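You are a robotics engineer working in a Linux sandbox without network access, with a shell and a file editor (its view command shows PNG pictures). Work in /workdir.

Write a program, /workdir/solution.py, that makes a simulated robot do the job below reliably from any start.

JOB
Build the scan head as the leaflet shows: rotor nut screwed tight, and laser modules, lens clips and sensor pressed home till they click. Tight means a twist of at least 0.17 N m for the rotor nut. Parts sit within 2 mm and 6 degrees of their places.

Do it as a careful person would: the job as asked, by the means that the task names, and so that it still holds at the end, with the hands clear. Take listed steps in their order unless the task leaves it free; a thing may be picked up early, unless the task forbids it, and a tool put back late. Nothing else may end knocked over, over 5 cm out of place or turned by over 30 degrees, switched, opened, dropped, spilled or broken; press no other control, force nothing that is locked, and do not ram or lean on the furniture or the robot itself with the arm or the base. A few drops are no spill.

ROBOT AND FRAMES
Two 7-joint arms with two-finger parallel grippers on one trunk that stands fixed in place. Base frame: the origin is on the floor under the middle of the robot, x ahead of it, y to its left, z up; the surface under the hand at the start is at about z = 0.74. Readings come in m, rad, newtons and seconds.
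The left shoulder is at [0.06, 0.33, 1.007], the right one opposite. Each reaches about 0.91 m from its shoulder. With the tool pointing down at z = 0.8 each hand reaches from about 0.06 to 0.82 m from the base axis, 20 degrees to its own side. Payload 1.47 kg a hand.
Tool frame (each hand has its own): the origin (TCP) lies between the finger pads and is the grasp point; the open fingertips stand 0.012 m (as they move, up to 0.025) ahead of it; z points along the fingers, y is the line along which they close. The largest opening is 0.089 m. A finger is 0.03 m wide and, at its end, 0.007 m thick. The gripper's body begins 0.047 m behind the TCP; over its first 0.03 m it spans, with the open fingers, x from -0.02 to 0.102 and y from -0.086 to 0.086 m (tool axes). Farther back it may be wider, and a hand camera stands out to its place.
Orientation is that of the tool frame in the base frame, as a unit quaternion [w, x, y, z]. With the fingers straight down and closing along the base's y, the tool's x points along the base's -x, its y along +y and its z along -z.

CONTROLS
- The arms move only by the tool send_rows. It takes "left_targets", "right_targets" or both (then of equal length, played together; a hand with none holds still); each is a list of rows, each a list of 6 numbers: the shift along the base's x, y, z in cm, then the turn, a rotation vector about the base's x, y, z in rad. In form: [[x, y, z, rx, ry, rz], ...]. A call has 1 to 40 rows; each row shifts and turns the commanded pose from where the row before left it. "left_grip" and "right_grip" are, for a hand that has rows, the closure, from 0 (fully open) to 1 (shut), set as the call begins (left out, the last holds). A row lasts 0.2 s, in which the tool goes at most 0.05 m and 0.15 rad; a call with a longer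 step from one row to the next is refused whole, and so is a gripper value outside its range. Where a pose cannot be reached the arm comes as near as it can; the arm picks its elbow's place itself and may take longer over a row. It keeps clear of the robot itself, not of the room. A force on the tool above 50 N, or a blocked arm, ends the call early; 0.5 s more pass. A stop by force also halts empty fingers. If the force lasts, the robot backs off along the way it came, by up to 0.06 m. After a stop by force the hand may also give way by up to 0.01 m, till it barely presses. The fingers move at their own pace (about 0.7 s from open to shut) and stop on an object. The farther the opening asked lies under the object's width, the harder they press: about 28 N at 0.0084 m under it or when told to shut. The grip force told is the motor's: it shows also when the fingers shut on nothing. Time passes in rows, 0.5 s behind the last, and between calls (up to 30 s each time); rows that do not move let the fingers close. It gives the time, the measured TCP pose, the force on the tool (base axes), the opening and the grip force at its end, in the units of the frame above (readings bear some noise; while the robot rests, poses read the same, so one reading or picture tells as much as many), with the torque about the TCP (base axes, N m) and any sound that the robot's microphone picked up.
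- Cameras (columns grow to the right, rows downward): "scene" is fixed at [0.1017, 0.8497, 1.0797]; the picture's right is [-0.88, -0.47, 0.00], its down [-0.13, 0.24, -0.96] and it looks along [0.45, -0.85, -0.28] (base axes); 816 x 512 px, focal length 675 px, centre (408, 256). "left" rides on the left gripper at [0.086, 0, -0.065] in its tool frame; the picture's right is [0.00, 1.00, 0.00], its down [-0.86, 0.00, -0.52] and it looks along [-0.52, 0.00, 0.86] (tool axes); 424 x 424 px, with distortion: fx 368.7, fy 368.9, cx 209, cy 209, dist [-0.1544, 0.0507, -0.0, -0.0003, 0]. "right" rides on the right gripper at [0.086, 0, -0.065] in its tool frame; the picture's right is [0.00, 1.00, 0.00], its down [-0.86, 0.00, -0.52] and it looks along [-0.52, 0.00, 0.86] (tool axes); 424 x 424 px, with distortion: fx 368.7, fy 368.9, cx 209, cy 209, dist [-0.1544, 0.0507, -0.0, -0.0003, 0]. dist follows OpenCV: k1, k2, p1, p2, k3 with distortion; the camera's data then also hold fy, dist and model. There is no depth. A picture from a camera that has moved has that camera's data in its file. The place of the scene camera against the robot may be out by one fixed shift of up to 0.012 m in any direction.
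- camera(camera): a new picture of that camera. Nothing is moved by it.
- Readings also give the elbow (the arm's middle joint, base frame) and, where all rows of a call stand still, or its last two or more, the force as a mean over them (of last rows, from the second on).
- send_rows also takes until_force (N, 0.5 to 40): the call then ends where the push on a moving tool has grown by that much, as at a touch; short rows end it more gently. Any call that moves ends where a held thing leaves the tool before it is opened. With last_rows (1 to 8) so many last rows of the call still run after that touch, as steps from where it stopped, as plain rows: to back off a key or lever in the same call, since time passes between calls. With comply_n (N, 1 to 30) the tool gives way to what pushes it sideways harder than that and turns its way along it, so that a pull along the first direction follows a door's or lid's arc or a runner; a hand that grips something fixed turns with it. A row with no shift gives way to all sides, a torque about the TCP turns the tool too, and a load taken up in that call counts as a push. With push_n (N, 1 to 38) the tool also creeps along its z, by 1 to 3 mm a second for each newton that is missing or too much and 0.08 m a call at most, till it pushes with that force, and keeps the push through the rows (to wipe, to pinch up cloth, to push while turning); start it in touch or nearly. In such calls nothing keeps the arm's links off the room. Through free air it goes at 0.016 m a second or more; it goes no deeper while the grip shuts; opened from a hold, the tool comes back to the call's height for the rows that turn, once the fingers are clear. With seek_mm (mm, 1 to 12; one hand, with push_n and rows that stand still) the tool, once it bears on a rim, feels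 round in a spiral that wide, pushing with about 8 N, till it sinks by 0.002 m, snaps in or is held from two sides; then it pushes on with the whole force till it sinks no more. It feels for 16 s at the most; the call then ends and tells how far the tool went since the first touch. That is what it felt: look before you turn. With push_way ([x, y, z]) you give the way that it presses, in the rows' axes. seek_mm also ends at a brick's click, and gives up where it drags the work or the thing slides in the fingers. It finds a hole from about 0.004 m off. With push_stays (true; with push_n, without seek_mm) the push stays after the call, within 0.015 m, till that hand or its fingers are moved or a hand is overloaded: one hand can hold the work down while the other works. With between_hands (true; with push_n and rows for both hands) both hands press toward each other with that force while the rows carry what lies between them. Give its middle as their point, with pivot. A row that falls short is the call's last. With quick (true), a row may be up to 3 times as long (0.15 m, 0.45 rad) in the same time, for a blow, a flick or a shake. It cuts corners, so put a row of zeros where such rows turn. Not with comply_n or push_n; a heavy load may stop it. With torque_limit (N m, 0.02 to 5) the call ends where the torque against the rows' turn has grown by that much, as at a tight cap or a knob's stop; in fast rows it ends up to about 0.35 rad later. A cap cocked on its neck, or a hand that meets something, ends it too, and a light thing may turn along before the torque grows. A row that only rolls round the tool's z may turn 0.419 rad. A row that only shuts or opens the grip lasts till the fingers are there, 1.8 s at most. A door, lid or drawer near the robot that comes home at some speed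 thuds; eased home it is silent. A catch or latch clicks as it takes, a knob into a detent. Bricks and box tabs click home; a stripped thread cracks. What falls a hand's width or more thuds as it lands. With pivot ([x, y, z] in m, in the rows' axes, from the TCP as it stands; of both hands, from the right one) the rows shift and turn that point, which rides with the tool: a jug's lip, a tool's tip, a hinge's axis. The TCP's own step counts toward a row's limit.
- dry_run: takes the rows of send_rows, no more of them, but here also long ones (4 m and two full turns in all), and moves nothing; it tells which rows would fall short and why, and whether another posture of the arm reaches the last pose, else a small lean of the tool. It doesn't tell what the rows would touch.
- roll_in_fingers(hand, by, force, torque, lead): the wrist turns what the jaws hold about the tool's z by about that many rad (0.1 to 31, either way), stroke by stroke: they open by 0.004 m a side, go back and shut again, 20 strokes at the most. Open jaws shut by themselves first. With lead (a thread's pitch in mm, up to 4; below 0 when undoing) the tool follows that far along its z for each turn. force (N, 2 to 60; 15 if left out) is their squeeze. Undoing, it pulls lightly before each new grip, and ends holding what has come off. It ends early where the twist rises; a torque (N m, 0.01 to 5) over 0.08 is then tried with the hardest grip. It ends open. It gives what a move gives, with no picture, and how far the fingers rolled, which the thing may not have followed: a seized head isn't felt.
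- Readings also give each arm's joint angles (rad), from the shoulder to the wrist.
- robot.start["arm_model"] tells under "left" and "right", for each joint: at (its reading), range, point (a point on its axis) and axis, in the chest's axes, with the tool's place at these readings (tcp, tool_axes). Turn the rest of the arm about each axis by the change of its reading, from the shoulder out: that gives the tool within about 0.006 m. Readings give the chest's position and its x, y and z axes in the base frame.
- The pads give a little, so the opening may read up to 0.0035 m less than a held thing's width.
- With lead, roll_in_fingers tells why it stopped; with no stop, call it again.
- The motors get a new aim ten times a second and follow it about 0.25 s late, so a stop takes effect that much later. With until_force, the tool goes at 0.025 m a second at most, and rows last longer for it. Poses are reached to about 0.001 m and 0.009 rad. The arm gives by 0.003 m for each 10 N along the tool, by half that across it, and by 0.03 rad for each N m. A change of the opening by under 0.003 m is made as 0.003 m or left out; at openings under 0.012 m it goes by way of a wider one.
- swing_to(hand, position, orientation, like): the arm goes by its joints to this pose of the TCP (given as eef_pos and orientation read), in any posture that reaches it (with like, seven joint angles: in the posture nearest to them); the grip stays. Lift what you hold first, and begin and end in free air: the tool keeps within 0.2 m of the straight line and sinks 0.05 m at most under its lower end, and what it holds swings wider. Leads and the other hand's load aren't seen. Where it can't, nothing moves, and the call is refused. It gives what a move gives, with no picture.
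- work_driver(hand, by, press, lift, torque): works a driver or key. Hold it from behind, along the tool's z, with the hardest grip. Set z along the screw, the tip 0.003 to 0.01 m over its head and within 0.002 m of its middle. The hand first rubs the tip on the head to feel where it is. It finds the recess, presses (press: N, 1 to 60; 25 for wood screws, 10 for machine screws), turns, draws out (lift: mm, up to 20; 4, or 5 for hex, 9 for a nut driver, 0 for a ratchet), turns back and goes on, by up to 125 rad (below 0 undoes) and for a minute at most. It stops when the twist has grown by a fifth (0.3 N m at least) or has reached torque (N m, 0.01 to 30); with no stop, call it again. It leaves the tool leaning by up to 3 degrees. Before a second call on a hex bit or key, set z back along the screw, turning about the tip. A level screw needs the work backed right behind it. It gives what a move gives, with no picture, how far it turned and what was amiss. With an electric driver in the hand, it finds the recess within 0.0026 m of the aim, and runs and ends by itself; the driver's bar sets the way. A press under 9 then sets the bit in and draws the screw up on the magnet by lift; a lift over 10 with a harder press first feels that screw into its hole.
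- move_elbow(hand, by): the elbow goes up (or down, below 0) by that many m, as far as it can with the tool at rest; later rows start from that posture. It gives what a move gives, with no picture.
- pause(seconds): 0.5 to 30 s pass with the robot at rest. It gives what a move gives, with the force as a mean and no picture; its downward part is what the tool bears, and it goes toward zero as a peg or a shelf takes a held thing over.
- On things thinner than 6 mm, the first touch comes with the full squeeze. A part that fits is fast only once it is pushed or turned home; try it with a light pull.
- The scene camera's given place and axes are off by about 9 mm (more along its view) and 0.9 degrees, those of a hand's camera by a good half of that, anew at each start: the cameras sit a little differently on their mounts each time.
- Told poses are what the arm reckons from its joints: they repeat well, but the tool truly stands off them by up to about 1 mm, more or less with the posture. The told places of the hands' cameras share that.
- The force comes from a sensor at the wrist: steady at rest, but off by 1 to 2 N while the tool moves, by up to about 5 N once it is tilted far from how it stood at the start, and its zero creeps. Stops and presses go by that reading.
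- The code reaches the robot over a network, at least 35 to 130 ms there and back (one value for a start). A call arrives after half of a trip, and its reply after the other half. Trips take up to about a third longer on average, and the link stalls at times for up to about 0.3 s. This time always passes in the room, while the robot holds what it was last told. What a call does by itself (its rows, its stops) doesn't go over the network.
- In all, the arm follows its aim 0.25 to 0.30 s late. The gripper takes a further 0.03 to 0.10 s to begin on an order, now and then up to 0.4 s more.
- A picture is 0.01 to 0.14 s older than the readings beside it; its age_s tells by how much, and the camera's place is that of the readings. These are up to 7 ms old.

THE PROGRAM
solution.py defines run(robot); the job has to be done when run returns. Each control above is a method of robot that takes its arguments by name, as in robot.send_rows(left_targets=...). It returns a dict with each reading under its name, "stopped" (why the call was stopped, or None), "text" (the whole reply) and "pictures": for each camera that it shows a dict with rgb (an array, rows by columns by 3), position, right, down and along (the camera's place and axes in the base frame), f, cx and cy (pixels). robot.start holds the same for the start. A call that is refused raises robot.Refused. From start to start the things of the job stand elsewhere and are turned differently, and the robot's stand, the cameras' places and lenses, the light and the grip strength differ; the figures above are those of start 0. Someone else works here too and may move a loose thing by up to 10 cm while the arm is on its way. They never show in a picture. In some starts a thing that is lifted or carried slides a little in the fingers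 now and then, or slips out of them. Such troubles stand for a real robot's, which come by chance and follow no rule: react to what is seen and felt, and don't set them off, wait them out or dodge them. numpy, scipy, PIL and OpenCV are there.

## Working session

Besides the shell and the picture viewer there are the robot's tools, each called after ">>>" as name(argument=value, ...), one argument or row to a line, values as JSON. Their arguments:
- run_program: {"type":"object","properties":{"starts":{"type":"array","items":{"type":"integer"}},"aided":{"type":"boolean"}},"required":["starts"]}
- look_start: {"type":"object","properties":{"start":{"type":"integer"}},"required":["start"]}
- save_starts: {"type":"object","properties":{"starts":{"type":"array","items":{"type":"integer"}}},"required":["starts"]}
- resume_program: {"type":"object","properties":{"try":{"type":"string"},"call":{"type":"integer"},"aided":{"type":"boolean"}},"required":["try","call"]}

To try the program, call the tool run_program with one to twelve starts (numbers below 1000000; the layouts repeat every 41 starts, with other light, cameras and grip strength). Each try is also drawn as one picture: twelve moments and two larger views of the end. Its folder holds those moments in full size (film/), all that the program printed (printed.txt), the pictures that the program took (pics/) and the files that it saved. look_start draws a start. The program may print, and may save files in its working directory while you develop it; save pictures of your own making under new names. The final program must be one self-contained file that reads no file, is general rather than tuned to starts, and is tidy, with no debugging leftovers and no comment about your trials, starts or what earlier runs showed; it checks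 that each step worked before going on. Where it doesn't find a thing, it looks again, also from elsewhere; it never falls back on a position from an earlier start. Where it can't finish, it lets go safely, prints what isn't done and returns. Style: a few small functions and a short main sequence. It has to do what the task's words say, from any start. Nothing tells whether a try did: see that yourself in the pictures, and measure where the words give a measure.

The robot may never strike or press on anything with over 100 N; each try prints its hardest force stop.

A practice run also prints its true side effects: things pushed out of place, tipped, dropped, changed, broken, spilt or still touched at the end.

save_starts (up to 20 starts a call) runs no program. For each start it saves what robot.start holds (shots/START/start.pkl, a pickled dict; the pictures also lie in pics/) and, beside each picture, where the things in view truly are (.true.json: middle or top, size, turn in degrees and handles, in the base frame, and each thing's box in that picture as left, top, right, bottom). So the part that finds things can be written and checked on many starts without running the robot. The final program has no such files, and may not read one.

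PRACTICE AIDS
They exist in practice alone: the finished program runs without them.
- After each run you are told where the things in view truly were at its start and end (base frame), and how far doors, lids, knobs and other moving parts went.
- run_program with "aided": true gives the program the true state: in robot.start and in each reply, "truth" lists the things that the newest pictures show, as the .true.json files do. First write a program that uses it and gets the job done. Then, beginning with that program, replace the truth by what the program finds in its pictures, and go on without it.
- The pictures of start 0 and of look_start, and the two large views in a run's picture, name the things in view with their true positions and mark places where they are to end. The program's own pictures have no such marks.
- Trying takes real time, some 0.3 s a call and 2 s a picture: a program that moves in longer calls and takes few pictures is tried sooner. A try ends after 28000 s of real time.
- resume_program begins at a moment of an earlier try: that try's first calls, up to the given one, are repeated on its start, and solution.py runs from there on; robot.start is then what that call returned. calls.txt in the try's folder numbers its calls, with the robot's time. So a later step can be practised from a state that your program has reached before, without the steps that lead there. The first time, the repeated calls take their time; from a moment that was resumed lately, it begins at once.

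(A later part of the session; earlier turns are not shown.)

```bash
cd /workdir/dev/src; cat h_*.py i_*.py z_*.py
```

```text
# ---------------------------------------------------------------- getting about

STRIDE = np.array([0.9, 0.9, 0.9, 0.9, 0.9, 0.9, 3])  # rad a joint in one swing


@dataclass
class Load:
    part: Part
    hold: Hold
    T: np.ndarray  # the part's pose in the tool frame


def bulk(arm):
    """Points all over the hand and what it holds, in the tool frame."""
    held = [apply(arm.load.T, arm.load.part.kind.outline[::4])] if arm.load else []
    return np.vstack([*hand_points(round(arm.width, 3), 0), *held])


def headroom(arm, relief, tools, wrists):
    return np.minimum(relief.room(moved(tools, bulk(arm)), 0.012), relief.room(wrists[:, None], 0.06) - 0.06)


def route(arm, relief, goal, height):
    """The lowest free way from over the tool to over the goal: its two ends, and postures along it."""
    ends, drawn_in = np.array([arm.aim, goal]), np.array([0, -0.4, 0, 1.2, 0, 1.5, 0])
    lowest = moved(ends, bulk(arm))[..., 2].min(1)
    for detour, level in product((False, True), BENCH_Z + np.arange(height, 0.3, 0.02)):
        tops = np.array([raised(T, rise * (rise > 0.008)) for T, rise in zip(ends, level - lowest)])
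        (first, last), _, good = arm.postures(tops)
        if np.allclose(tops[0], arm.aim):
            first = arm.reading("joint angles")
        stops = [first, *[drawn_in + q * (1, 0, 0, 0, 0, 0, 1) for q in (first, last) if detour], last]
        path = np.vstack([np.linspace(a, b, 16 * int(max(abs(b - a) / STRIDE) + 1) + 1)[1:] for a, b in zip(stops, stops[1:])])
        tools, pivots, _ = arm.chain(path)
        if (good[1] and pivots[:, 5, 0].min() > 0.1 and headroom(arm, relief, tools, pivots[:, 5]).min() > 0.014
                and moved(tools, bulk(arm))[..., 2].min() > BENCH_Z + height - 0.012):
            return tops, path[15::16]
    raise NoWay("there is no free way")


def check(stopped):
    if stopped:
        raise Trouble(f"a move was stopped: {stopped}")


def travel(arm, bench, goal, parking=False):
    """Takes the tool up, across and down to a pose, with the other arm out of the way."""
    if not parking:
        park(arm.other, bench)
    arm.parked, relief = False, bench.relief(arm.load and arm.load.part)
    for height in (0.05, 0.09, 0.15):
        with suppress(NoWay):
            (start, end), postures = route(arm, relief, goal, height)
            if not np.allclose(start, arm.aim):
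                check(arm.move(start))
            for T, joints in zip([*arm.chain(postures)[0][:-1], end], postures):
                check(arm.swing(T, joints))
            return np.allclose(end, goal) or check(arm.move(goal, until_force=8))
    arm.barred.append(arm.postures(goal[None])[0][0])
    raise NoWay("there is no free way")


def park(arm, bench):
    if not arm.parked:
        side = np.sign(arm.shoulder[1])
        travel(arm, bench, pose([0.27, 0.58 * side, 1.05], rot(Z * -0.9 * side) @ DOWN), parking=True)
        arm.parked = True


def look_at(arms, bench, spot, distance, pitches=(0, 0.25, 0.5), yaws=range(0, 360, 15)):
    """A picture of a spot from the handiest side that gives a free view; None if there is none."""
    turns = np.array([rot(Z * np.radians(yaw)) @ rot(Y * pitch) @ DOWN for pitch in pitches for yaw in yaws])
    tools = np.array([pose(spot - R @ (MOUNT[:3, 3] + distance * MOUNT[:3, 2]), R) for R in turns])
    relief, options = bench.relief(), []
    sight_lines = spot + (moved(tools, MOUNT[None, :3, 3]) - spot) * np.linspace(0.2, 0.6, 12)[:, None]
    costs = np.repeat(np.arange(len(pitches)), len(yaws)) + 3 * (relief.room(sight_lines, 0.012) < 0.012)
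    for arm in arms:
        joints, wrists, good = arm.postures(tools)
        good &= headroom(arm, relief, tools, wrists) > 0.025
        effort = 0.3 * abs(joints - arm.reading("joint angles")).max(1) + 3 * norm(spot - arm.shoulder)
        options += [(cost, arm, T) for cost, T in zip((costs + effort)[good], tools[good])]
    for _, arm, T in sorted(options, key=lambda option: option[0])[:40:8]:
        try:
            travel(arm, bench, T)
            return arm.look()
        except Trouble:
            continue


# ---------------------------------------------------------------- looking round

ROUGHLY, FROM_AFAR = spread(10, 10, 1, 1), (20, 12, 7, 4, 2, 2)


def first_sight(arms):
    """The plate's rough pose, from where the hands start, high over the bench, or else from round there."""
    views = []
    for shift in (0 * Y, 0.12 * Y, -0.24 * Y, 0.12 * Y - 0.1 * X):
        for arm in arms:
            check(arm.move(pose(shift) @ arm.aim))
            views.append(arm.look())
        plate = find_plate(views)
        if any(fit(BASE_PLATE, plate, [view], [], ROUGHLY, FROM_AFAR).evidence > 10 for view in views):
            return plate
    raise Lost("the base plate was not found")


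def calibrate(arm, bench):
    """Finds the camera's true seat on the hand, and the plate, from pictures of the plate from all sides."""
    spot, sightings = apply(bench.plate, np.array([-0.05 * np.sign(arm.shoulder[1]), -0.02, 0])), []
    for count, pitch in enumerate((0.5, -0.1, 0.2, -0.1, 0.2, 0.5, -0.1, 0.2)):
        view = look_at([arm], bench, spot, 0.22, (pitch, pitch / 2), np.arange(-30, 31, 15) + 90 * count)
        found = view and fit(BASE_PLATE, bench.plate, [view], [], ROUGHLY, FROM_AFAR)
        if found and found.share > 0.7:
            sightings.append((view, found))
            arm.correction, bench.plate = calibrated(sightings, bench.plate)
        if len(sightings) == 4:
            return
    if len(sightings) < 2:
        raise Lost("the base plate was not seen clearly")


def survey(arms, bench):
    """Calibrates both cameras, and finds the leaflet and the loose parts."""
    views = []
    for arm, side in zip(arms, (-1, 1)):
        calibrate(arm, bench)
        for x, y in ((0.03, -0.08), (0.03, 0.19), (0.3, 0.17), (0.3, -0.07)):
            views.append(look_at([arm], bench, apply(bench.plate, np.array([side * x, y, 0])), 0.34, (0.5, 0.3)))
    bench.leaflets = [find_leaflet([view for view in views[1::4] + views[2::4] if view], bench.plate)]
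    for view in filter(None, views):
        bench.notice(view)


def plate_seen(view, bench, others):
    """The plate's pose as one picture shows it."""
    found = fit(BASE_PLATE, bench.plate, [view], others, spread(2, 1, 0.3, 0.3), (8, 5, 3, 2))
    return found.T if found.share > 0.6 else bench.plate


def all_round(arms, bench, spot):
    """Pictures of a spot from four sides, their poses put right by the plate that they show."""
    views = [look_at(arms, bench, spot, 0.25, (0.25, 0.1, 0.45), range(yaw - 30, yaw + 31, 15)) for yaw in (0, 90, 180, 270)]
    for view in filter(None, views):
        view.T = bench.plate @ inv(plate_seen(view, bench, bench.scene()[1:])) @ view.T
    return list(filter(None, views))


def hunt(arms, bench, kind, spot, reach):
    """Notes and returns a part that lies anyhow within reach of a spot, on the plate too; None if there is none."""
    spot = np.r_[spot[:2], BENCH_Z + 0.028]
    views = all_round(arms, bench, spot)
    found = len(views) > 1 and fallen_pose(views, kind, spot, reach, bench.scene(), bench.furniture())
    if found and found.evidence > 4:
        bench.parts.append(Part(kind, found.T, perched=not kind.lies_flat(found.T)))
        return bench.parts[-1]


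def sits_right(part, views, bench, place):
    found = fit(part.kind.model, place, views, bench.scene(part), spread(2, 2, 6, 3), (6, 4, 3, 2, 2))
    shift = apply(found.T, part.kind.middle) - apply(place, part.kind.middle)
    return found.evidence >= 0 and norm(shift) < 1.8 * MM and norm(offset(found.T, place)[3:]) < np.radians(4.5)


def review(arms, bench, parts):
    """Looks whether parts sit right in their places; those that don't are to be taken out again."""
    views = parts and all_round(arms, bench, np.mean([part.middle for part in parts], 0))
    for part in parts:
        if views and not sits_right(part, views, bench, part.T):
            part.place, part.perched = None, True


def inspect(arms, bench, part):
    """Settles from close by what a loose part is and how it lies, from more sides if in doubt; None if it is gone."""
    if part.perched:
        bench.lose(part)
        return hunt(arms, bench, part.kind, part.middle, 0.025)
    top = np.degrees(np.arctan2(part.T[1, 2], part.T[0, 2]))  # one on its side tells most from its top or foot
    ranked, view, others = [], None, bench.scene(part)
    for turn, distance in ((0, 0.19), (90, 0.21), (45, 0.28)):
        yaws = top + turn + np.add.outer((0, 180), range(-40, 41, 20)).ravel()
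        view = look_at(arms, bench, part.middle, distance, (0, 0.2, 0.45), yaws)
        if not view:
            continue
        ranked = distinct([weighed(guess, view, others) for guess in ranked], 4 * MM, 4)
        for kinds, enough in (([part.kind], 1.7), ([k for k in KINDS if k.colour == part.kind.colour], 3)):
            if not ranked or ranked[0].evidence < enough:
                ranked = guesses(view, part.middle, kinds, others, True)
        lead = [guess.evidence for guess in ranked] + [0, 0]
        if lead[0] > max(lead[1] + 0.9, 1.7) or (lead[0] < 0.5 and turn):
            break
    there = bool(ranked) and ranked[0].evidence > 1.7
    if there:
        part.kind, part.T = ranked[0].kind, ranked[0].T
    else:
        bench.lose(part)
    if view:
        bench.notice(view, part)
    return part if there else None


def search(arms, bench, kind):
    """Looks for a missing part: among those of which there are too many, then outward from where one was lost."""
    spots = apply(bench.plate, np.array(list(product(np.linspace(-0.38, 0.38, 5), (-0.13, 0.02, 0.17, 0.3), [-0.014]))))
    spots = [np.r_[bench.lost[:2], BENCH_Z], *sorted(spots, key=lambda spot: norm(spot - bench.lost))]
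    for part in bench.loose():
        if part in bench.parts and bench.surplus(part.kind) > 0 > bench.surplus(kind):
            inspect(arms, bench, part)
    for pitches, yaws in (((0.4, 0.2), range(0, 360, 15)), ((0, 0.2), range(30, 151, 15)), ((0, 0.2), range(210, 331, 15))):
        for count, spot in enumerate(spots):
            if bench.surplus(kind) >= 0:
                return
            view = look_at(arms, bench, spot, 0.29, pitches, yaws)
            if view:
                bench.notice(view)
            if bench.upset and bench.surplus(kind) < 0 and count < 12:
                hunt(arms, bench, kind, spot, 0.1)
        bench.upset = True
    if bench.surplus(kind) < 0:
        raise Lost(f"a {kind.name} was not found")


# ---------------------------------------------------------------- handling parts

NUT_PITCH, NUT_THREAD, NUT_TWIST = 1.0, 6.5 * MM, 0.24  # mm a turn; how far it is screwed down; N m


def backed(tool, distance):
    """The tool's pose as far up from this one as it gets between the part's faces."""
    return pose(distance * unit(Z - tool[:3, 1] * tool[2, 1])) @ tool


def draw_back(arm, hold):
    arm.grip(hold.width + 2 * hold.gap)
    arm.move(backed(arm.aim, 0.04))


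def pick(arm, bench, part, hold):
    """Takes a part, after a last look at it."""
    kind = part.kind
    arm.grip(hold.width + 2 * hold.gap)
    travel(arm, bench, backed(part.T @ hold.G, 0.035))
    found = fit(kind.model, part.T, [arm.look()], bench.scene(part), RESTING, (8, 5, 3, 2))
    if found.share < 0.45 and found.expected > 10:
        raise Trouble(f"a {kind.name} doesn't lie as it seemed to")
    part.T = found.T
    stopped = arm.send([backed(part.T @ hold.G, height) for height in (0.028, 0)], until_force=5)
    if not stopped:
        arm.grip(0)
    if stopped or abs(arm.width - hold.width) > 2.5 * MM:
        arm.barred.append(arm.reading("joint angles"))
        draw_back(arm, hold)
        raise Trouble(f"the fingers missed a {kind.name}")
    T, part.place = inv(arm.tool) @ part.T, None
    arm.load = Load(part, hold, pose([T[0, 3], inv(hold.G)[1, 3], T[2, 3]], hold.G[:3, :3].T))


def let_go(arm):
    load, arm.load = arm.load, None
    load.part.T = arm.tool @ load.T
    draw_back(arm, load.hold)


def lower(arm, goal, start, force):
    """Lowers the held part to a pose till it bears; returns how far above that pose it is."""
    path = [raised(goal, height) @ inv(arm.load.T) for height in np.arange(start, -0.0025, -0.002)]
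    arm.send(path, until_force=force)
    return above(arm, goal)


def above(arm, goal):
    if arm.width < arm.load.hold.width - 3 * MM:
        raise Trouble(f"a {arm.load.part.kind.name} has slipped out")
    return offset(arm.tool @ arm.load.T, goal)[2]


def set_down(arm, bench, goal):
    """Leaves the held part on the bench."""
    part = arm.load.part
    travel(arm, bench, raised(goal, 0.03) @ inv(arm.load.T))
    height = lower(arm, goal, 0.016, 3)
    if height > 0.011:
        bench.notice(arm.look(), part)
        raise Trouble("something is in the way on the bench")
    let_go(arm)
    part.T, part.perched = raised(part.T, -height), False


def line_up(arm, bench, place):
    """Brings the held part over its place. Returns the place as the camera sees it from there."""
    part = arm.load.part
    travel(arm, bench, raised(place, (part.kind.entry + 9) * MM) @ inv(arm.load.T))
    view = arm.look()
    others = bench.scene(part)[1:] + [(part.kind.model, view.tool @ arm.load.T)]
    return plate_seen(view, bench, others) @ inv(bench.plate) @ place


def screw(arm):
    """Turns the nut down till the wrist feels that it is tight; takes it off again if it doesn't get there."""
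    start = arm.tool
    for _ in range(4):
        stopped = arm.call("roll_in_fingers", hand=arm.side, by=22, force=25, torque=NUT_TWIST, lead=NUT_PITCH)
        arm.aim = arm.tool
        if "torque asked" in (stopped or "") and offset(start, arm.tool)[2] > 0.4 * NUT_THREAD:
            return
    for _ in range(3):
        if arm.width > arm.load.hold.width + 3 * MM:
            arm.call("roll_in_fingers", hand=arm.side, by=-31, force=40, lead=-NUT_PITCH)
            arm.aim = arm.tool
    raise Trouble("the rotor nut did not get tight")


def sink(arm, kind, rest):
    """Lowers the held part into its place by feel, and presses it till it clicks if it is to."""
    arm.heard = ""
    if lower(arm, rest, (kind.entry + 4) * MM - NUT_THREAD * (kind is NUT), 4) > 1.5 * MM or kind.clicks:
        arm.send([arm.aim], push_n=18 if kind.clicks else 8, seek_mm=3)
    if kind.clicks and "snap" not in arm.heard and above(arm, rest) < 6 * MM:
        arm.send([arm.aim] * 8, push_n=30)
    if "snap" not in arm.heard and (above(arm, rest) > 4.5 * MM or kind.clicks):
        raise Trouble(f"a {kind.name} did not go in")


def put_in(arm, bench, place, number):
    """Puts the held part into its place by sight and feel, lets go and checks it."""
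    part, kind = arm.load.part, arm.load.part.kind
    seen = line_up(arm, bench, place)
    sink(arm, kind, raised(seen, NUT_THREAD * (kind is NUT)))
    if kind is NUT:
        screw(arm)
    let_go(arm)
    part.T, part.place = place, number
    if not (kind.clicks or kind is NUT or sits_right(part, [arm.look()], bench, seen)):
        review([arm, arm.other], bench, [part])


def recover(arm, bench):
    """Leaves the hand empty after a step that went wrong, and finds what has slipped out of it."""
    part, bench.upset = arm.load.part, True
    for seed in range(4):
        part.T = arm.tool @ arm.load.T
        arm.grip(0)
        if arm.width < 2 * MM:
            let_go(arm)
            bench.lose(part)
            bench.jolted = [near for near in bench.near(bench.lost, 0.09) if near.kind in UNFASTENED]
            return hunt([arm, arm.other], bench, part.kind, bench.lost, 0.09)
        goal = spare_spot(arm, bench, part, arm.load.hold, seed)
        if goal is not None:
            with suppress(Trouble):
                return set_down(arm, bench, goal)
    arm.move(raised(arm.aim, BENCH_Z - part.middle[2]), until_force=3)
    let_go(arm)
    part.perched = True


# ---------------------------------------------------------------- the job

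def next_part(arms, bench, turn):
    """The part to move next, freshly seen: one that has fallen on something, or else one that is due."""
    if not any(part.perched for part in bench.parts):
        review(arms, bench, [part for part in bench.jolted if part.place is not None])
        bench.jolted = []
    kind = bench.due()[0]
    if bench.surplus(kind) < 0:
        search(arms, bench, kind)
    parts = [part for part in bench.parts if part.perched] or sorted(
        bench.loose(kind), key=lambda part: norm(part.middle - bench.plate[:3, 3]) - part.T[2, 2])
    part = inspect(arms, bench, parts[turn % len(parts)])
    return part if part and (part.perched or part.kind is kind) else None


def making_room(arms, bench, part):
    """A move that takes away the nearest part that may hem another in and isn't fast; None if there is none."""
    for other in sorted(bench.near(part.middle, part.kind.radius + 0.04), key=lambda p: norm(p.middle - part.middle))[1:]:
        if other.place is None or other.kind in UNFASTENED:
            other = other if other.place is not None else other in bench.parts and inspect(arms, bench, other)
            step = other and way_out(arms, bench, other)
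            if step:
                return step


def advance(arms, bench, turn):
    """Makes one move: a part goes into its place, or onto the bench for a better hold."""
    part = next_part(arms, bench, turn)
    if not part:
        return
    step = (not part.perched and next_step(arms, bench, part)) or way_out(arms, bench, part) or making_room(arms, bench, part)
    if not step:
        for arm in arms:
            arm.barred.clear()
        raise Trouble(f"there is no way to take a {part.kind.name}")
    pick(step.arm, bench, step.part, step.hold)
    if step.place is None:
        set_down(step.arm, bench, step.goal)
    else:
        put_in(step.arm, bench, step.goal, step.place)


def install(arms, bench):
    """Gets one more part into its place, trying again where a move goes wrong."""
    due, setbacks = len(bench.due()), 0
    for _ in range(30):
        try:
            advance(arms, bench, setbacks // 2)
        except Trouble:
            setbacks += 1
            for arm in arms:
                if arm.load:
                    recover(arm, bench)
        if len(bench.due()) < due:
            for arm in arms:
                arm.barred.clear()
            return
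    raise Lost(f"a {bench.due()[0].name} could not be put in")


def run(robot):
    arms = left, right = Arm(robot, "left"), Arm(robot, "right")
    left.other, right.other, bench = right, left, None
    try:
        bench = Bench(first_sight(arms))
        survey(arms, bench)
        while bench.due():
            install(arms, bench)
    except (Lost, Trouble) as reason:
        print(f"Stopped: {reason}. Not put in:", ", ".join(kind.name for kind in (bench.due() if bench else KINDS)))
    for arm in arms if bench else []:
        with suppress(Trouble):
            park(arm, bench)
```

```bash
cd /workdir/dev; cat wrap.py x3.py lib.py brief.py t18.py t16.py build.sh env.sh ed.py; ls /workdir/runs
```

```text
# ================================================================ DEV ONLY
import pickle as _pk, time as _tm, traceback as _tb, os as _os
np.set_printoptions(precision=2, suppress=True, linewidth=200)
_LOG = open('log.txt', 'w');  _T0 = _tm.time(); _C0 = _tm.process_time()
class _Ev:
    f = open('events.pkl', 'wb')
    def append(s, e): _pk.dump(e, s.f); s.f.flush()
_EV = _Ev()
class _S: n = 0; depth = 0; bench = None; arms = None; clock = 0; truth = None; pic = None
def log(*a): print(' ' * _S.depth, *a, file=_LOG, flush=True)
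def _mm(A, B):
    o = offset(A, B); return np.r_[o[:3] * 1e3, np.degrees(o[3:])]
class _Proxy:
    def __init__(s, r): s.r = r; s.start = r.start; s.Refused = r.Refused
    def __getattr__(s, name):
        def call(**k):
            try: r = getattr(s.r, name)(**k)
            except s.r.Refused as e:
                _S.n += 1; _EV.append(dict(n=_S.n, call='refused')); log(f'#{_S.n} {name} REFUSED {e}', {a: np.round(b, 3).tolist() if a != 'hand' else b for a, b in k.items()}, 'from', [a.reading('joint angles') for a in _S.arms or () if a.side == k.get('hand')]); raise
            _S.n += 1; side = k.get('hand') or k.get('camera') or ('left' if 'left_targets' in k else 'right')
            if name == 'camera':
                _S.pic = _S.n; _EV.append(dict(n=_S.n, call=name, side=side, pic=dict(r['pictures'][side]), truth=r.get('truth'), arm=[dict(width=a.width, correction=a.correction) for a in _S.arms or () if a.side == side]))
                if r.get('truth') is not None: _S.truth = r['truth']
                return r
            if name == 'dry_run': return r
            _S.clock = r.get('clock', _S.clock)
            _EV.append(dict(n=_S.n, call=name, side=side, args=k, reply={a: b for a, b in r.items() if a not in ('pictures',)}))
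            extra = {a: b for a, b in k.items() if not a.endswith('targets') and a not in ('hand', 'position', 'orientation', 'like')}
            tail = [l for l in r['text'].split('\n') if l.strip() and not l.startswith(('left_', 'right_', 'clock', 'chest', 'truth', 'stopped', 'left joints', 'right joints'))]
            extra = {a: round(b, 2) if isinstance(b, float) else b for a, b in extra.items()}
            if name != 'swing_to' and (extra or tail) or r['stopped']:
                log(f"#{_S.n} {name[:4]} {side[0]} {len(k.get(side + '_targets', []))} {extra or ''} t={_S.clock:.0f} p={np.array(r[side + '_eef_pos']) * 1e3} F={np.array(r[side + '_contact_force'])} M={np.array(r[side + '_wrist_torque'])} w={r[side + '_width'] * 1e3:.1f}",
                    f"STOP {r['stopped'].split(': ', 1)[-1].split('; the commanded')[0]}" if r['stopped'] else '', ' | '.join(tail)[:500])
            return r
        return call
def _trace(name, after=None):
    f = globals()[name]
    def g(*a, **k):
        what = [x.kind.name if isinstance(x, Part) else x.name if isinstance(x, Kind) else x.side if isinstance(x, Arm) else None for x in a]
        log(f'> {name} {[w for w in what if w]} n={_S.n} real={_tm.time() - _T0:.0f} cpu={_tm.process_time() - _C0:.0f}'); _S.depth += 1
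        try:
            r = f(*a, **k)
            if after: after(r, *a, **k)
            return r
        except Trouble as e:
            log('TROUBLE', name, e); raise
        finally: _S.depth -= 1
    globals()[name] = g
_fit = fit
def fit(model, T, views, others, *a, **k):
    r = _fit(model, T, views, others, *a, **k)
    import sys
    caller = sys._getframe(1).f_code.co_name
    if caller not in ('<listcomp>', 'guesses', 'notice', '<genexpr>', 'weighed'):
        kind = next((K for K in KINDS if K.model is model), None); true = ''
        if kind and _S.truth:
            c = apply(T, kind.middle); t = min(_S.truth, key=lambda t: norm(c - t['centre']))
            if norm(c - t['centre']) < 0.03: true = f"truth-prior={(t['centre'] - c) * 1e3} tilt={t['tilt']} yaw={t['yaw']}"
        log(f'fit[{caller}] pic#{_S.pic} share={r.share:.2f}/{r.expected} moved={_mm(r.T, T)} {true}')
        names = {id(K.model): K.name for K in KINDS}; names[id(BASE_PLATE)] = 'plate'
        _EV.append(dict(n=_S.n, call='fit', caller=caller, pic=_S.pic, model=names[id(model)], T0=T, T=r.T, doubt=r.doubt, share=r.share, cam=views[-1].T, told=views[-1].told,
                        width=views[-1].dev_width, others=[(names[id(m)], P) for m, P in others], args=a))
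    return r
_vi = View.__init__
def _vinit(s, picture, width, correction): _vi(s, picture, width, correction); s.dev_width = width
View.__init__ = _vinit
def _state():
    b = _S.bench
    return dict(n=_S.n, plate=b.plate, leaflets=b.leaflets, parts=[{**vars(p), 'kind': KINDS.index(p.kind)} for p in b.parts], start=_S.start,
                arms=[dict(correction=a.correction, parked=a.parked, aim=a.aim, reply={k: v for k, v in a.reply.items() if k != 'pictures'}) for a in _S.arms])
_STATES = {}
def _keep(*a, **k):
    _STATES[_S.n] = _state(); log('state kept at call', _S.n)
def _restore(robot, path, n):
    st = _pk.load(open(path, 'rb'))[n]; robot.start = st['start']; _S.start = st['start']; _S.n = n
    arms = Arm(robot, 'left'), Arm(robot, 'right'); arms[0].other, arms[1].other = arms[1], arms[0]
    for a, d in zip(arms, st['arms']): vars(a).update(d)
    b = Bench(st['plate']); b.leaflets = st['leaflets']
    for d in st['parts']:
        p = Part(KINDS[d['kind']], d['T']); vars(p).update({k: v for k, v in d.items() if k not in ('kind', 'evidence')}); b.parts.append(p)
    _S.arms, _S.bench = arms, b
    return arms, b
_survey = survey
def survey(arms, bench):
    _S.arms, _S.bench = arms, bench; _survey(arms, bench); log('found', [len(bench.loose(k)) for k in KINDS]); _keep()
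def _step(r, arms, bench, part):
    if not r: return log('step None')
    lean = lambda T: round(np.degrees(np.arccos(-(T @ r.hold.G)[2, 2].clip(-1))))
    log('step', r and (r.arm.side, 'lean', lean(part.T), lean(r.goal), 'w', float(r.hold.width), 'place', r.place, round(float(r.hold.cost), 2), f'at {part.middle * 1e3} up {part.T[2, :3]} to {r.goal[:3, 3] * 1e3}'))
for _n in ('inspect', 'pick', 'put_in', 'set_down', 'search', 'screw', 'review', 'making_room', 'recover', 'drag'):
    if _n in globals(): _trace(_n)
_trace('install', _keep); _trace('next_step', _step); _trace('way_out', _step)
def _hunted(r, arms, bench, kind, spot, reach):
    t = r and _S.truth and min(_S.truth, key=lambda t: norm(r.middle - t['centre']))
    log('HUNT', kind.name, reach, r and (r.middle * 1e3, r.T[2, :3], r.perched), t and ((r.middle - t['centre']) * 1e3, t['tilt']))
_trace('hunt', _hunted)
_fp = fallen_pose
def fallen_pose(*a):
    r = _fp(*a); log(f'fallen views={len(a[0])} ev={r.evidence:.1f} share={r.share:.2f}'); return r
_sr = sits_right
def sits_right(*a):
    r = _sr(*a)
    if not r: log('NOTRIGHT', a[0].kind.name, len(a[1]))
    return r
_line_up = line_up
def line_up(arm, bench, place):
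    r = _line_up(arm, bench, place); c = apply(arm.tool @ arm.load.T, arm.load.part.kind.middle)
    t = _S.truth and min(_S.truth, key=lambda t: norm(c - t['centre']))
    if t and norm(c - t['centre']) < 0.02: log('SLIDE', arm.load.part.kind.name, 'tool frame', (t['centre'] - c) @ arm.tool[:3, :3] * 1e3, 'tilt', t['tilt'])
    return r
_lose = Bench.lose
def _dlose(s, part): log('LOSE', part.kind.name, part.middle * 1e3); _lose(s, part)
Bench.lose = _dlose
_run = run
def run(robot):
    robot = _Proxy(robot); _S.start = {k: v for k, v in robot.start.items() if k not in ('pictures', 'truth')}
    try:
        globals().get('experiment', _run)(robot)
    except Exception:
        log(_tb.format_exc()[-700:]); print(_tb.format_exc()[-100:])
    finally:
        log(f'END n={_S.n} t={_S.clock} real={_tm.time() - _T0:.0f} cpu={_tm.process_time() - _C0:.0f}')
        if _S.bench: print('seated', [sum(p.kind is k and p.place is not None for p in _S.bench.parts) for k in KINDS], 'real', round(_tm.time() - _T0))
        _pk.dump(_STATES, open('states.pkl', 'wb'))
_swing = Arm.swing
_rng = None
def _dropping(arm, goal, joints):
    global _rng
    _rng = _rng or np.random.default_rng(int(_S.bench.plate[0, 3] * 1e7) if _S.bench else 0)
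    stopped = _swing(arm, goal, joints)
    if arm.load and not stopped and _rng.random() < 0.11:
        log('INJECT drop', arm.load.part.kind.name, (arm.tool @ arm.load.T)[:3, 3] * 1e3)
        way = np.r_[_rng.normal(0, .008, 2), 0]
        arm.send([pose(way * k) @ arm.aim for k in (1, 2)], **{arm.side + '_grip': float(max(0, 1 - (arm.width + .012) / OPEN))})
        return 'injected drop'
    return stopped
Arm.swing = _dropping
import glob,pickle,time,sys,os
exec(''.join(open(f).read() for f in sorted(glob.glob('/workdir/dev/src/[a-y]_*.py'))))
from mont import mont
np.set_printoptions(precision=2,suppress=True,linewidth=180)
def load(s):
    return pickle.load(open(glob.glob(f'/workdir/runs/00[78]_start{s}/shots.pkl')[0],'rb'))
def draw(v,scene,z=2,win=None,colour=(0,255,255)):
    im=cv2.resize(np.clip(v.rgb,0,255).astype('u1'),None,fx=z,fy=z,interpolation=cv2.INTER_CUBIC)
    for i,(m,T) in enumerate(scene):
        P=apply(T,v.edges(m,T,scene[:i]+scene[i+1:])[0])
        for u in (v.project(P)+0.5)*z-0.5: cv2.circle(im,tuple(np.round(u*16).astype(int)),10,colour,-1,cv2.LINE_AA,4)
    if win is not None:
        c=v.project(np.array(win[0])); r=win[1]; im=cv2.getRectSubPix(im,(2*r*z,2*r*z),tuple(map(float,np.round(c*z))))
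    return im
def crop(v,model,T,others=(),r=0.034,px=260,dots=True):
    c=v.project(apply(T,model.corners.mean(0))); rp=r*v.f/norm(T[:3,3]-v.eye); z=px/2/rp
    M=np.array([[z,0,px/2-z*c[0]],[0,z,px/2-z*c[1]]]); im=cv2.warpAffine(np.clip(v.rgb,0,255).astype('u1'),M,(px,px),flags=cv2.INTER_CUBIC)
    if dots:
        E=v.edges(model,T,list(others)); _,d,cl=v.match(T,E,2)
        for u,ok in zip(v.project(apply(T,E[0]))@M[:,:2].T+M[:,2],cl*(abs(d)<1)): cv2.circle(im,tuple(np.round(u*16).astype(int).tolist()),18,(0,255,0) if ok>0.6 else (255,255,255) if ok>0.2 else (0,80,255),-1,cv2.LINE_AA,4)
    return im
MODELS={K.name:K.model for K in KINDS}; MODELS['plate']=BASE_PLATE; KIND={K.name:K for K in KINDS}
def events(run):
    d=glob.glob(f'/workdir/runs/{run:03d}_*' if isinstance(run,int) else f'/workdir/runs/{run}')[0]; f=open(d+'/events.pkl','rb'); E=[]
    try:
        while True: E.append(pickle.load(f))
    except (EOFError,pickle.UnpicklingError): pass
    return E[0] if isinstance(E[0],list) else E
def view_of(E,f):
    p=next(e for e in E if e['call']=='camera' and e['n']==f['pic'])['pic']
    v=View(p,f['width'],inv(f['told'])@f['cam']); return v,[(MODELS[n],T) for n,T in f['others']]
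def mm(A,B):
    o=offset(A,B); return np.r_[o[:3]*1e3,np.degrees(o[3:])]
def pic_view(E,n):
    e=next(e for e in E if e['call']=='camera' and e['n']==n); a=e['arm'][0]
    return View(e['pic'],a['width'],a['correction']), e['truth']
def truth_of(tr,name): return [t for t in tr if name in t['name']]
import sys,re
# brief.py run [from_line] [count]
L=[]
for l in open(f'/workdir/runs/{sys.argv[1]}/log.txt'):
    l=l.strip()
    if l.startswith('step'):
        m=re.search(r"'(left|right)', 'lean', (\d+), (\d+), 'w', ([\d.]+), 'place', (\w+).*at \[(.*?)\] up \[(.*?)\] to \[(.*?)\]",l)
        if not m: L.append('None'); continue
        f=lambda s,n=0:','.join(str(round(float(x),n) if n else round(float(x))) for x in s.split())
        L.append(f"{kind[:5]} {m[1][0]}{m[2]}/{m[3]} w{float(m[4])*1e3:.0f} @{f(m[6])} up{f(m[7],1)}>"+(f"P{m[5]}" if m[5]!='None' else f(m[8])))
    elif re.match(r'> (next_step|way_out)',l): kind=l.split("'")[1]; L+=['WO']*('way_out' in l)
    elif l.startswith('state kept'): L.append('='+l.split()[-1]+'\n')
    elif l.startswith('> review []'): pass
    elif re.search('TROUBLE|LOSE|REFUSED|INJECT|HUNT|NOTRIGHT|left the tool|> review|> search|> making|> drag|Trace|Error',l):
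        l=re.sub(r'array|\(|\)|real=.*|TROUBLE |a move was stopped: ','',l); l=re.sub(r'(\d\d)\.\d*',r'\1',l); L.append(re.sub(' +',' ',l)[:100 if 'HUNT' in l else 60])
out=[]
for l in L:
    if out and out[-1]==l: continue
    out.append(l)
s=' | '.join(out).replace('\n | ','\n').split('\n')
a=int(sys.argv[2]) if len(sys.argv)>2 else 0; n=int(sys.argv[3]) if len(sys.argv)>3 else 1500
for x in s[a:]:
    if re.search('[A-Z]{4}|None|stopped|missed',x): print(x[:n])
from lib import *
class R: pass
run='022_start14'; E=events(run)
S=pickle.load(open(f'/workdir/runs/{run}/states.pkl','rb')); st=S[377]; r=R(); r.start=st['start']
arms=Arm(r,'left'),Arm(r,'right'); b=Bench(st['plate']); b.leaflets=st['leaflets']; b.parts=[Part(KINDS[d['kind']],d['T']) for d in st['parts']]
a=arms[0]; print(a.limits.T)
for e in E:
    if 382<=e['n']<=388 and 'reply' in e: print(e['n'],e['call'],e['reply']['left_joint angles'],e['args'].get('like'))
a.reply=next(e for e in E if e['n']==388 and 'reply' in e)['reply']; a.aim=a.tool
for h in (0,.05,.1,.15):
    print(a.postures(raised(a.aim,h)[None]))
for e in E:
    if 82<=e['n']<=85 and 'reply' in e: print(e['n'],e['call'],e['reply']['left_joint angles'],e['args'].get('like'))
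from lib import *
class R: pass
tot=0
for run in sys.argv[1:]:
    S=pickle.load(open(f'/workdir/runs/{run}/states.pkl','rb')); st=S[min(S)]; r=R(); r.start=st['start']
    arms=Arm(r,'left'),Arm(r,'right'); b=Bench(st['plate']); b.leaflets=st['leaflets']; b.parts=[Part(KINDS[d['kind']],d['T']) for d in st['parts']]
    out=[]; t=time.time()
    for k in KINDS:
        for _ in k.seats:
            L=sorted(b.loose(k), key=lambda p: norm(p.middle - b.plate[:3, 3]) - p.T[2, 2])
            if not L: out.append('none'); continue
            p=L[0]; seq=''
            for i in range(7):
                s=next_step(arms,b,p)
                if not s: seq+='X'; break
                p.T=s.goal; u=s.goal[2,:3]; seq+='xyz'[abs(u).argmax()] if u.sum()>0 else 'XYZ'[abs(u).argmax()]
                if s.place is not None: p.place=s.place; break
            if len(seq)>1: out.append(k.name[:4]+':'+seq)
    print(run,out,round(time.time()-t),flush=True)
#!/bin/bash
# build.sh            -> clean solution;  build.sh dev [exp.py] -> with logging
cd /workdir/dev
if [ "$1" = dev ]; then cat src/*.py wrap.py $2 > ../solution.py; else cat src/*.py > ../solution.py; fi
python -m py_compile ../solution.py && wc -l ../solution.py
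export OPENBLAS_NUM_THREADS=1 MALLOC_TRIM_THRESHOLD_=1000000000 MALLOC_MMAP_THRESHOLD_=1000000000
class Ed:
    def __init__(s,f): s.f='/workdir/dev/'+f; s.t=open(s.f).read()
    def rep(s,a,b):
        assert s.t.count(a)==1,(s.t.count(a),a)
        s.t=s.t.replace(a,b); open(s.f,'w').write(s.t); return s
    def fn(s,name,new):
        """replace a top-level def/class"""
        import re
        m=re.search(r'^(@[^\n]*\n)*(def|class) '+name+r'\b.*?(?=\n\n\n|\Z)',s.t,re.S|re.M); assert m,name
        rest=s.t[m.end():]
        s.t=s.t[:m.start()]+new.strip('\n')+(rest or '\n') if new else s.t[:m.start()]+rest.lstrip('\n')
        open(s.f,'w').write(s.t); return s
003_start5
004_start0
005_start0
006_start0
007_start0
007_start1
008_start10
008_start11
008_start2
008_start3
008_start4
008_start5
008_start6
008_start7
008_start8
008_start9
009_start0
010_start0
011_start0
012_start0
013_start0
014_start0
015_start0
016_start0
017_start0
018_start0
019_start0
020_start1
020_start2
021_start3
021_start4
021_start5
021_start6
021_start7
021_start8
022_start10
022_start11
022_start12
022_start13
022_start14
022_start9
023_start15
023_start16
023_start17
023_start18
023_start19
023_start20
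```

```bash
cd /workdir/dev; . ./env.sh; for s in 15 16 17 18 19 20; do echo "== $s"; python brief.py 023_start$s 0 900; done
```

```text
== 15
beam  l0/0 w12 @568,176,757 up-0.0,0.0,1.0>P2 | INJECT drop beam mirror [629 71 816] | put_in injected drop | LOSE beam mirror [616 69 834] | HUNT beam mirror 0.09 None None | > search ['beam mirror'] n=178  | beam  l25/65 w28 @502,146,746 up-0.0,-1.0,0.0>550,179,740 | beam  l0/0 w12 @548,178,757 up-0.0,0.0,1.0>P2 | =215
colli l12/12 w24 @743,120,756 up-0.0,0.0,1.0>613,166,740 | colli l0/0 w24 @613,167,756 up0.0,0.0,1.0>P1 | NOTRIGHT collimator lens 1 | =293
laser l65/25 w30 @443,128,750 up1.0,-0.0,-0.0>464,155,760 | #346 swing_to REFUSED it found no way there; nothing moved { | laser l65/25 w20 @464,140,761 up0.0,1.0,0.0>466,128,740 | laser l0/0 w20 @468,128,755 up0.0,-0.0,1.0>P0 | =384
laser l0/0 w30 @697,173,750 up1.0,-0.0,0.0>628,164,750 | laser l25/65 w30 @613,166,750 up1.0,-0.0,0.0>545,188,760 | laser l25/65 w20 @539,201,761 up-0.0,1.0,0.0>515,162,740 | INJECT drop laser module [502 173 861] | set_down injected drop | LOSE laser module [518 196 865] | HUNT laser module 0.09 [448, 247, 744 ], [ 0. , -0.03, -1. ], False [ 6.31, -2.41, -5.6 ], 90 | laser l0/0 w30 @589,254,750 up1.0,-0.0,0.0>569,163,750 | laser l25/65 w30 @561,175,750 up1.0,0.0,0.0>458,-26,760 | laser r65/25 w20 @449,-14,761 up-0.0,1.0,-0.0>452,50,740 | laser l0/0 w20 @450,49,755 up0.0,0.0,1.0>P1 | =510
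None | WO | None | > making_room ['laser module'] n=516  | WO | None | WO | None | > making_room ['laser module'] n=520  | WO | None | LOSE sensor [407 304 748] | None | WO | None | > making_room ['laser module'] n=530  | WO | None | WO | None | > making_room ['laser module'] n=536  | WO | None | WO | None | > making_room ['laser module'] n=544  | WO | None | WO | None | > making_room ['laser module'] n=548  | WO | None | WO | None | > making_room ['laser module'] n=556  | WO | None | WO | None | > making_room ['laser module'] n=560  | WO | None | WO | None | > making_room ['laser module'] n=564  | WO | None | WO | None | > making_room ['laser module'] n=572  | WO | None | WO | None | > making_room ['laser module'] n=576  | WO | None | WO | None | > making_room ['laser module'] n=582  | WO | None | WO | None | > making_room ['laser module'] n=588  | WO | None | WO | None | > making_room 
== 16
beam  l0/0 w12 @615,150,757 up0.0,0.0,1.0>P1 | INJECT drop beam mirror [546 15 810] | put_in injected drop | LOSE beam mirror [557 15 827] | HUNT beam mirror 0.09 [535, -51, 764], [-0.02, 0.97, -0.25], True [1.11, 0.31, 0.07], 105 | LOSE beam mirror [535 -51 764] | HUNT beam mirror 0.025 [535, -51, 764 ], [-0.01, 0.96, -0.27], True [1.23, 0.44, 0.6 ], 105 | WO | beam  r21/15 w34 @535,-52,765 up-0.0,1.0,-0.3>638,-26,746 | beam  l0/0 w12 @473,223,757 up-0.0,-0.0,1.0>P1 | =140
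beam  l0/0 w28 @612,209,757 up-0.0,0.0,1.0>595,160,740 | INJECT drop beam mirror [595 159 790] | set_down injected drop | LOSE beam mirror [577 167 806] | HUNT beam mirror 0.09 [658, 162, 746], [-0.03, -1. , 0.01], False [ 2.26, -0.71, 0.29], 90 | None | WO | beam  r0/0 w34 @651,-33,746 up-0.0,1.0,-0.0>669,-40,746 | None | WO | beam  r0/0 w34 @654,-37,746 up-0.0,1.0,0.0>641,-46,746 | None | WO | beam  r0/0 w34 @655,-55,746 up0.0,1.0,0.0>654,-64,746 | None | WO | beam  r0/0 w34 @672,-64,746 up-0.0,1.0,0.0>674,-61,746 | None | WO | beam  r0/0 w34 @661,-51,746 up-0.0,1.0,0.0>673,-45,746 | None | WO | beam  r0/0 w34 @658,-44,746 up0.0,1.0,0.0>641,-46,746 | None | WO | beam  r0/0 w34 @656,-55,746 up0.0,1.0,0.0>654,-64,746 | None | WO | beam  r0/0 w34 @672,-64,746 up-0.0,1.0,0.0>674,-61,746 | None | WO | beam  r0/0 w34 @661,-51,746 up-0.0,1.0,0.0>673,-45,746 | None | WO | beam  r0/0 w34 @658,-
== 17
beam  l0/0 w12 @660,300,757 up-0.0,0.0,1.0>P2 | INJECT drop beam mirror [645 14 810] | put_in injected drop | LOSE beam mirror [632 13 826] | HUNT beam mirror 0.09 [613, 53, 760], [-0.03, -1. , -0.01], True [0.49, 0.39, 0.33], 90 | LOSE beam mirror [613 53 760] | HUNT beam mirror 0.025 [613, 53, 760], [-0.02, -1. , 0. ], True [0.42, 0.26, 0.25], 90 | WO | beam  l1/0 w34 @613,53,760 up-0.0,-1.0,0.0>458,61,746 | beam  l0/0 w12 @697,345,757 up0.0,0.0,1.0>P2 | =177
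laser l65/25 w30 @665,187,750 up1.0,-0.0,0.0>460,113,760 | INJECT drop laser module [462 60 797] | set_down injected drop | LOSE laser module [454 73 807] | HUNT laser module 0.09 [458, 14, 749 ], [-1. , 0.01, -0. ], False [-0.07, -0.01, -0.4 ], 90 | laser l0/0 w30 @459,15,750 up-1.0,0.0,0.0>455,123,750 | laser l25/65 w30 @451,109,750 up-1.0,0.0,0.0>465,334,760 | #360 send l 2 t=786 p=[460 105 841] F=[ 0.8 0.4 -0.2] M=[-0. | set_down stopped in row 2 left hand: the held thing left the | LOSE laser module [451 108 820] | HUNT laser module 0.09 [479, 160, 749], [ 1. , 0. , -0.05], False [ 1.11, -0.26, -0.42], 90 | laser l45/45 w30 @478,160,749 up1.0,0.0,-0.0>507,315,750 | laser l25/65 w30 @554,247,750 up1.0,-0.0,0.0>688,294,760 | #400 swin l 0 t=900 p=[660 295 881] F=[ 0.8 -1.3 -0.4] M=[0. | set_down stopped left hand: the held thing left the tool; th | LOSE laser module [678 307 872] | HU
laser l0/0 w30 @488,213,749 up1.0,0.0,0.0>532,234,750 | laser l25/65 w30 @517,236,750 up1.0,0.0,0.0>536,224,760 | laser l0/0 w20 @527,236,761 up-0.0,1.0,0.0>530,199,760 | #597 swin l 0 t=1446 p=[526 235 829] F=[ 0.2 0.3 -0.4] M=[-0 | set_down stopped left hand: the held thing left the tool; th | LOSE laser module [526 235 811] | HUNT laser module 0.09 [463, 163, 755], [ 0. , -0.01, 1. ], False [1.29, 0.15, 0.21], 0 | laser l0/0 w20 @462,163,755 up0.0,-0.0,1.0>P1 | =623
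None | WO | None | > making_room ['laser module'] n=627  | WO | None | WO | None | > making_room ['laser module'] n=633  | WO | None | WO | None | > making_room ['laser module'] n=641  | WO | None | WO | None | > making_room ['laser module'] n=649  | WO | None | laser l25/65 w20 @607,281,761 up0.0,1.0,0.0>491,195,740 | None | WO | None | > making_room ['laser module'] n=673  | WO | None | WO | None | > making_room ['laser module'] n=677  | WO | None | laser l0/0 w20 @492,197,755 up0.0,-0.0,1.0>P2 | =696
None | WO | None | > making_room ['laser module'] n=698  | WO | None | WO | None | > making_room ['laser module'] n=706  | WO | None | WO | None | > making_room ['laser module'] n=716  | WO | None | WO | None | > making_room ['laser module'] n=720  | WO | None | WO | None | > making_room ['laser module'] n=724  | WO | None | WO | None | > making_room ['laser module'] n=728  | WO | None | WO | None | > making_room ['laser module'] n=732  | WO | None | WO | None | > making_room ['laser module'] n=736  | WO | None | WO | None | > making_room ['laser module'] n=740  | WO | None | WO | None | > making_room ['laser module'] n=744  | WO | None | WO | None | > making_room ['laser module'] n=748  | WO | None | WO | None | > making_room ['laser module'] n=752  | WO | None | WO | None | > making_room ['laser module'] n=764  | WO | None | WO | None | > making_room ['laser module'] n=774  | WO | None
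== 18
beam  l0/0 w12 @366,115,757 up-0.0,0.0,1.0>P1 | INJECT drop beam mirror [455 105 796 ] | put_in injected drop | LOSE beam mirror [442 92 813 ] | HUNT beam mirror 0.09 [439, 94, 764], [-0.39, 0.92, -0.05], True [-0.39, -0.64, -0.06], 90 | LOSE beam mirror [439 94 764] | HUNT beam mirror 0.025 [439 , 94, 764], [-0.38, 0.92, -0.03], True [-0.4 , -0.58, -0.45], 90 | WO | beam  r7/7 w34 @440,94,765 up-0.4,0.9,-0.0>370,96,751 | beam  l0/0 w12 @384,305,757 up0.0,0.0,1.0>P0 | =128
None | WO | beam  r0/0 w34 @354,104,746 up0.0,1.0,0.0>348,90,746 | None | WO | beam  r0/0 w34 @352,76,746 up-0.0,1.0,-0.0>361,67,746 | None | WO | beam  r0/0 w34 @347,60,746 up-0.0,1.0,0.0>361,67,746 | pick a beam mirror doesn't lie as it seemed to | LOSE beam mirror [346 60 746] | > search ['beam mirror'] n=205  | LOSE collimator lens [676 -49 756 ] | None | WO | None | > making_room ['beam mirror'] n=237  | WO | None | WO | None | > making_room ['beam mirror'] n=247  | WO | None | WO | None | > making_room ['beam mirror'] n=253  | WO | None | WO | None | > making_room ['beam mirror'] n=259  | WO | None | WO | None | > making_room ['beam mirror'] n=263  | WO | None | WO | None | > making_room ['beam mirror'] n=267  | WO | None | WO | None | > making_room ['beam mirror'] n=271  | WO | None | WO | None | > making_room ['beam mirror'] n=277  | WO | None | WO | None | > making_room ['beam m
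== 19
beam  l0/0 w12 @538,283,757 up0.0,0.0,1.0>P1 | INJECT drop beam mirror [546 64 810] | put_in injected drop | LOSE beam mirror [557 65 827] | HUNT beam mirror 0.09 [510, 91, 763], [ 0.04, -0.98, -0.2 ], True [ 1.34, -0.81, -0.65], 104 | LOSE beam mirror [510 91 763] | HUNT beam mirror 0.025 [510, 91, 762], [ 0.02, -0.98, -0.19], True [ 1.31, -0.62, -1.14], 104 | WO | beam  r4/15 w28 @510,91,763 up0.0,-1.0,-0.2>458,178,746 | beam  l0/0 w12 @474,306,757 up-0.0,0.0,1.0>P1 | =139
beam  l0/0 w12 @383,317,757 up0.0,0.0,1.0>P2 | INJECT drop beam mirror [497 189 832] | put_in injected drop | LOSE beam mirror [478 198 849] | HUNT beam mirror 0.09 [494, 190, 756], [-0.01, 0. , 1. ], False [ 1.57, -1.05, -0.64], 0 | beam  l0/0 w12 @492,193,757 up-0.0,0.0,1.0>P2 | pick the fingers missed a beam mirror | beam  l25/65 w28 @448,192,746 up0.0,-1.0,0.0>487,-225,740 | beam  r0/0 w12 @493,192,757 up0.0,0.0,1.0>P2 | pick the fingers missed a beam mirror | beam  r0/0 w12 @492,193,757 up-0.0,0.0,1.0>P2 | pick the fingers missed a beam mirror | beam  r0/0 w12 @488,-227,757 up0.0,0.0,1.0>P3 | =232
beam  l0/0 w12 @492,193,757 up-0.0,0.0,1.0>P2 | pick the fingers missed a beam mirror | beam  r0/0 w12 @493,192,757 up0.0,0.0,1.0>P2 | pick the fingers missed a beam mirror | beam  r0/0 w12 @492,193,757 up0.0,0.0,1.0>P2 | =280
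laser l25/65 w30 @699,157,750 up1.0,0.0,0.0>481,-247,760 | pick a laser module doesn't lie as it seemed to | LOSE laser module [698 157 750] | > search ['laser module'] n=376  | LOSE collimator lens [289 263 755] | HUNT laser module 0.1 [747, 218, 750], [1. , 0. , 0.03], False [ 2.59, -1.89, 0.05], 90 | laser l25/65 w30 @320,194,750 up1.0,0.0,0.0>559,316,760 | #405 send l 1 {'until_force': 8} t=963 p=[534 306 821] F=[ 0 | set_down stopped in row 1 left hand: the held thing left the | LOSE laser module [546 324 811] | HUNT laser module 0.09 [584, 353, 753], [-0.08, -0.01, -1. ], False [ 0.78, 0.71, -1.83], 180 | None | WO | laser l30/30 w30 @745,221,750 up1.0,-0.0,0.0>691,177,750 | INJECT drop laser module [689 177 839] | set_down injected drop | LOSE laser module [689 196 839] | HUNT laser module 0.09 [692, 251 , 751], [1. , 0.04, 0.06], False [ 0.67, -2.4 , 1.58], 90 | laser l25/65 w30 
== 20
beam  r12/12 w28 @756,-70,757 up0.0,0.0,1.0>455,-45,740 | beam  l0/0 w12 @454,-45,757 up0.0,0.0,1.0>P0 | INJECT drop beam mirror [645 115 789] | put_in injected drop | LOSE beam mirror [653 104 806] | HUNT beam mirror 0.09 [643, 114, 771], [0. , 0.17, 0.99], True [ 0.42, 0.54, -0.72], 9 | LOSE beam mirror [643 114 771] | HUNT beam mirror 0.025 [643, 114, 771], [0. , 0.16, 0.99], True [ 0.31, 0.44, -0.73], 9 | WO | beam  l9/0 w12 @643,114,771 up0.0,0.2,1.0>689,225,740 | beam  l12/12 w12 @744,84,757 up0.0,0.0,1.0>677,308,740 | beam  l0/0 w12 @645,203,757 up0.0,0.0,1.0>P0 | INJECT drop beam mirror [645 118 790] | put_in injected drop | LOSE beam mirror [650 112 806] | HUNT beam mirror 0.09 None None | > search ['beam mirror'] n=140  | HUNT beam mirror 0.1 None None | HUNT beam mirror 0.1 [626 , 101, 764], [ 0.11, 0.98, -0.18], True [-0.2 , 0.49, 0.01], 100 | LOSE beam mirror [626 101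 764] |
None | WO | beam  l0/0 w34 @633,190,746 up-0.0,1.0,0.0>630,182,746 | INJECT drop beam mirror [629 182 796] | set_down injected drop | LOSE beam mirror [646 198 796] | HUNT beam mirror 0.09 [637, 199, 745], [0. , 1. , 0.02], False [-0.18, 0.63, -0.98], 90 | None | WO | beam  l0/0 w34 @638,199,746 up-0.0,1.0,0.0>642,200,746 | None | WO | beam  l0/0 w34 @629,190,746 up-0.0,1.0,0.0>630,182,746 | None | WO | beam  l0/0 w34 @626,199,746 up0.0,1.0,0.0>630,182,746 | None | WO | beam  l0/0 w34 @626,199,746 up0.0,1.0,0.0>630,182,746 | None | WO | beam  l0/0 w34 @627,199,746 up0.0,1.0,0.0>630,182,746 | None | WO | beam  l0/0 w34 @627,198,746 up0.0,1.0,0.0>630,182,746 | None | WO | beam  l0/0 w34 @626,198,746 up0.0,1.0,0.0>630,182,746 | None | WO | beam  l0/0 w34 @627,199,746 up0.0,1.0,0.0>630,182,746 | None | WO | beam  l0/0 w34 @626,199,746 up0.0,1.0,0.0>630,182,746 | None | WO | beam  l0/0 w34 @6
```

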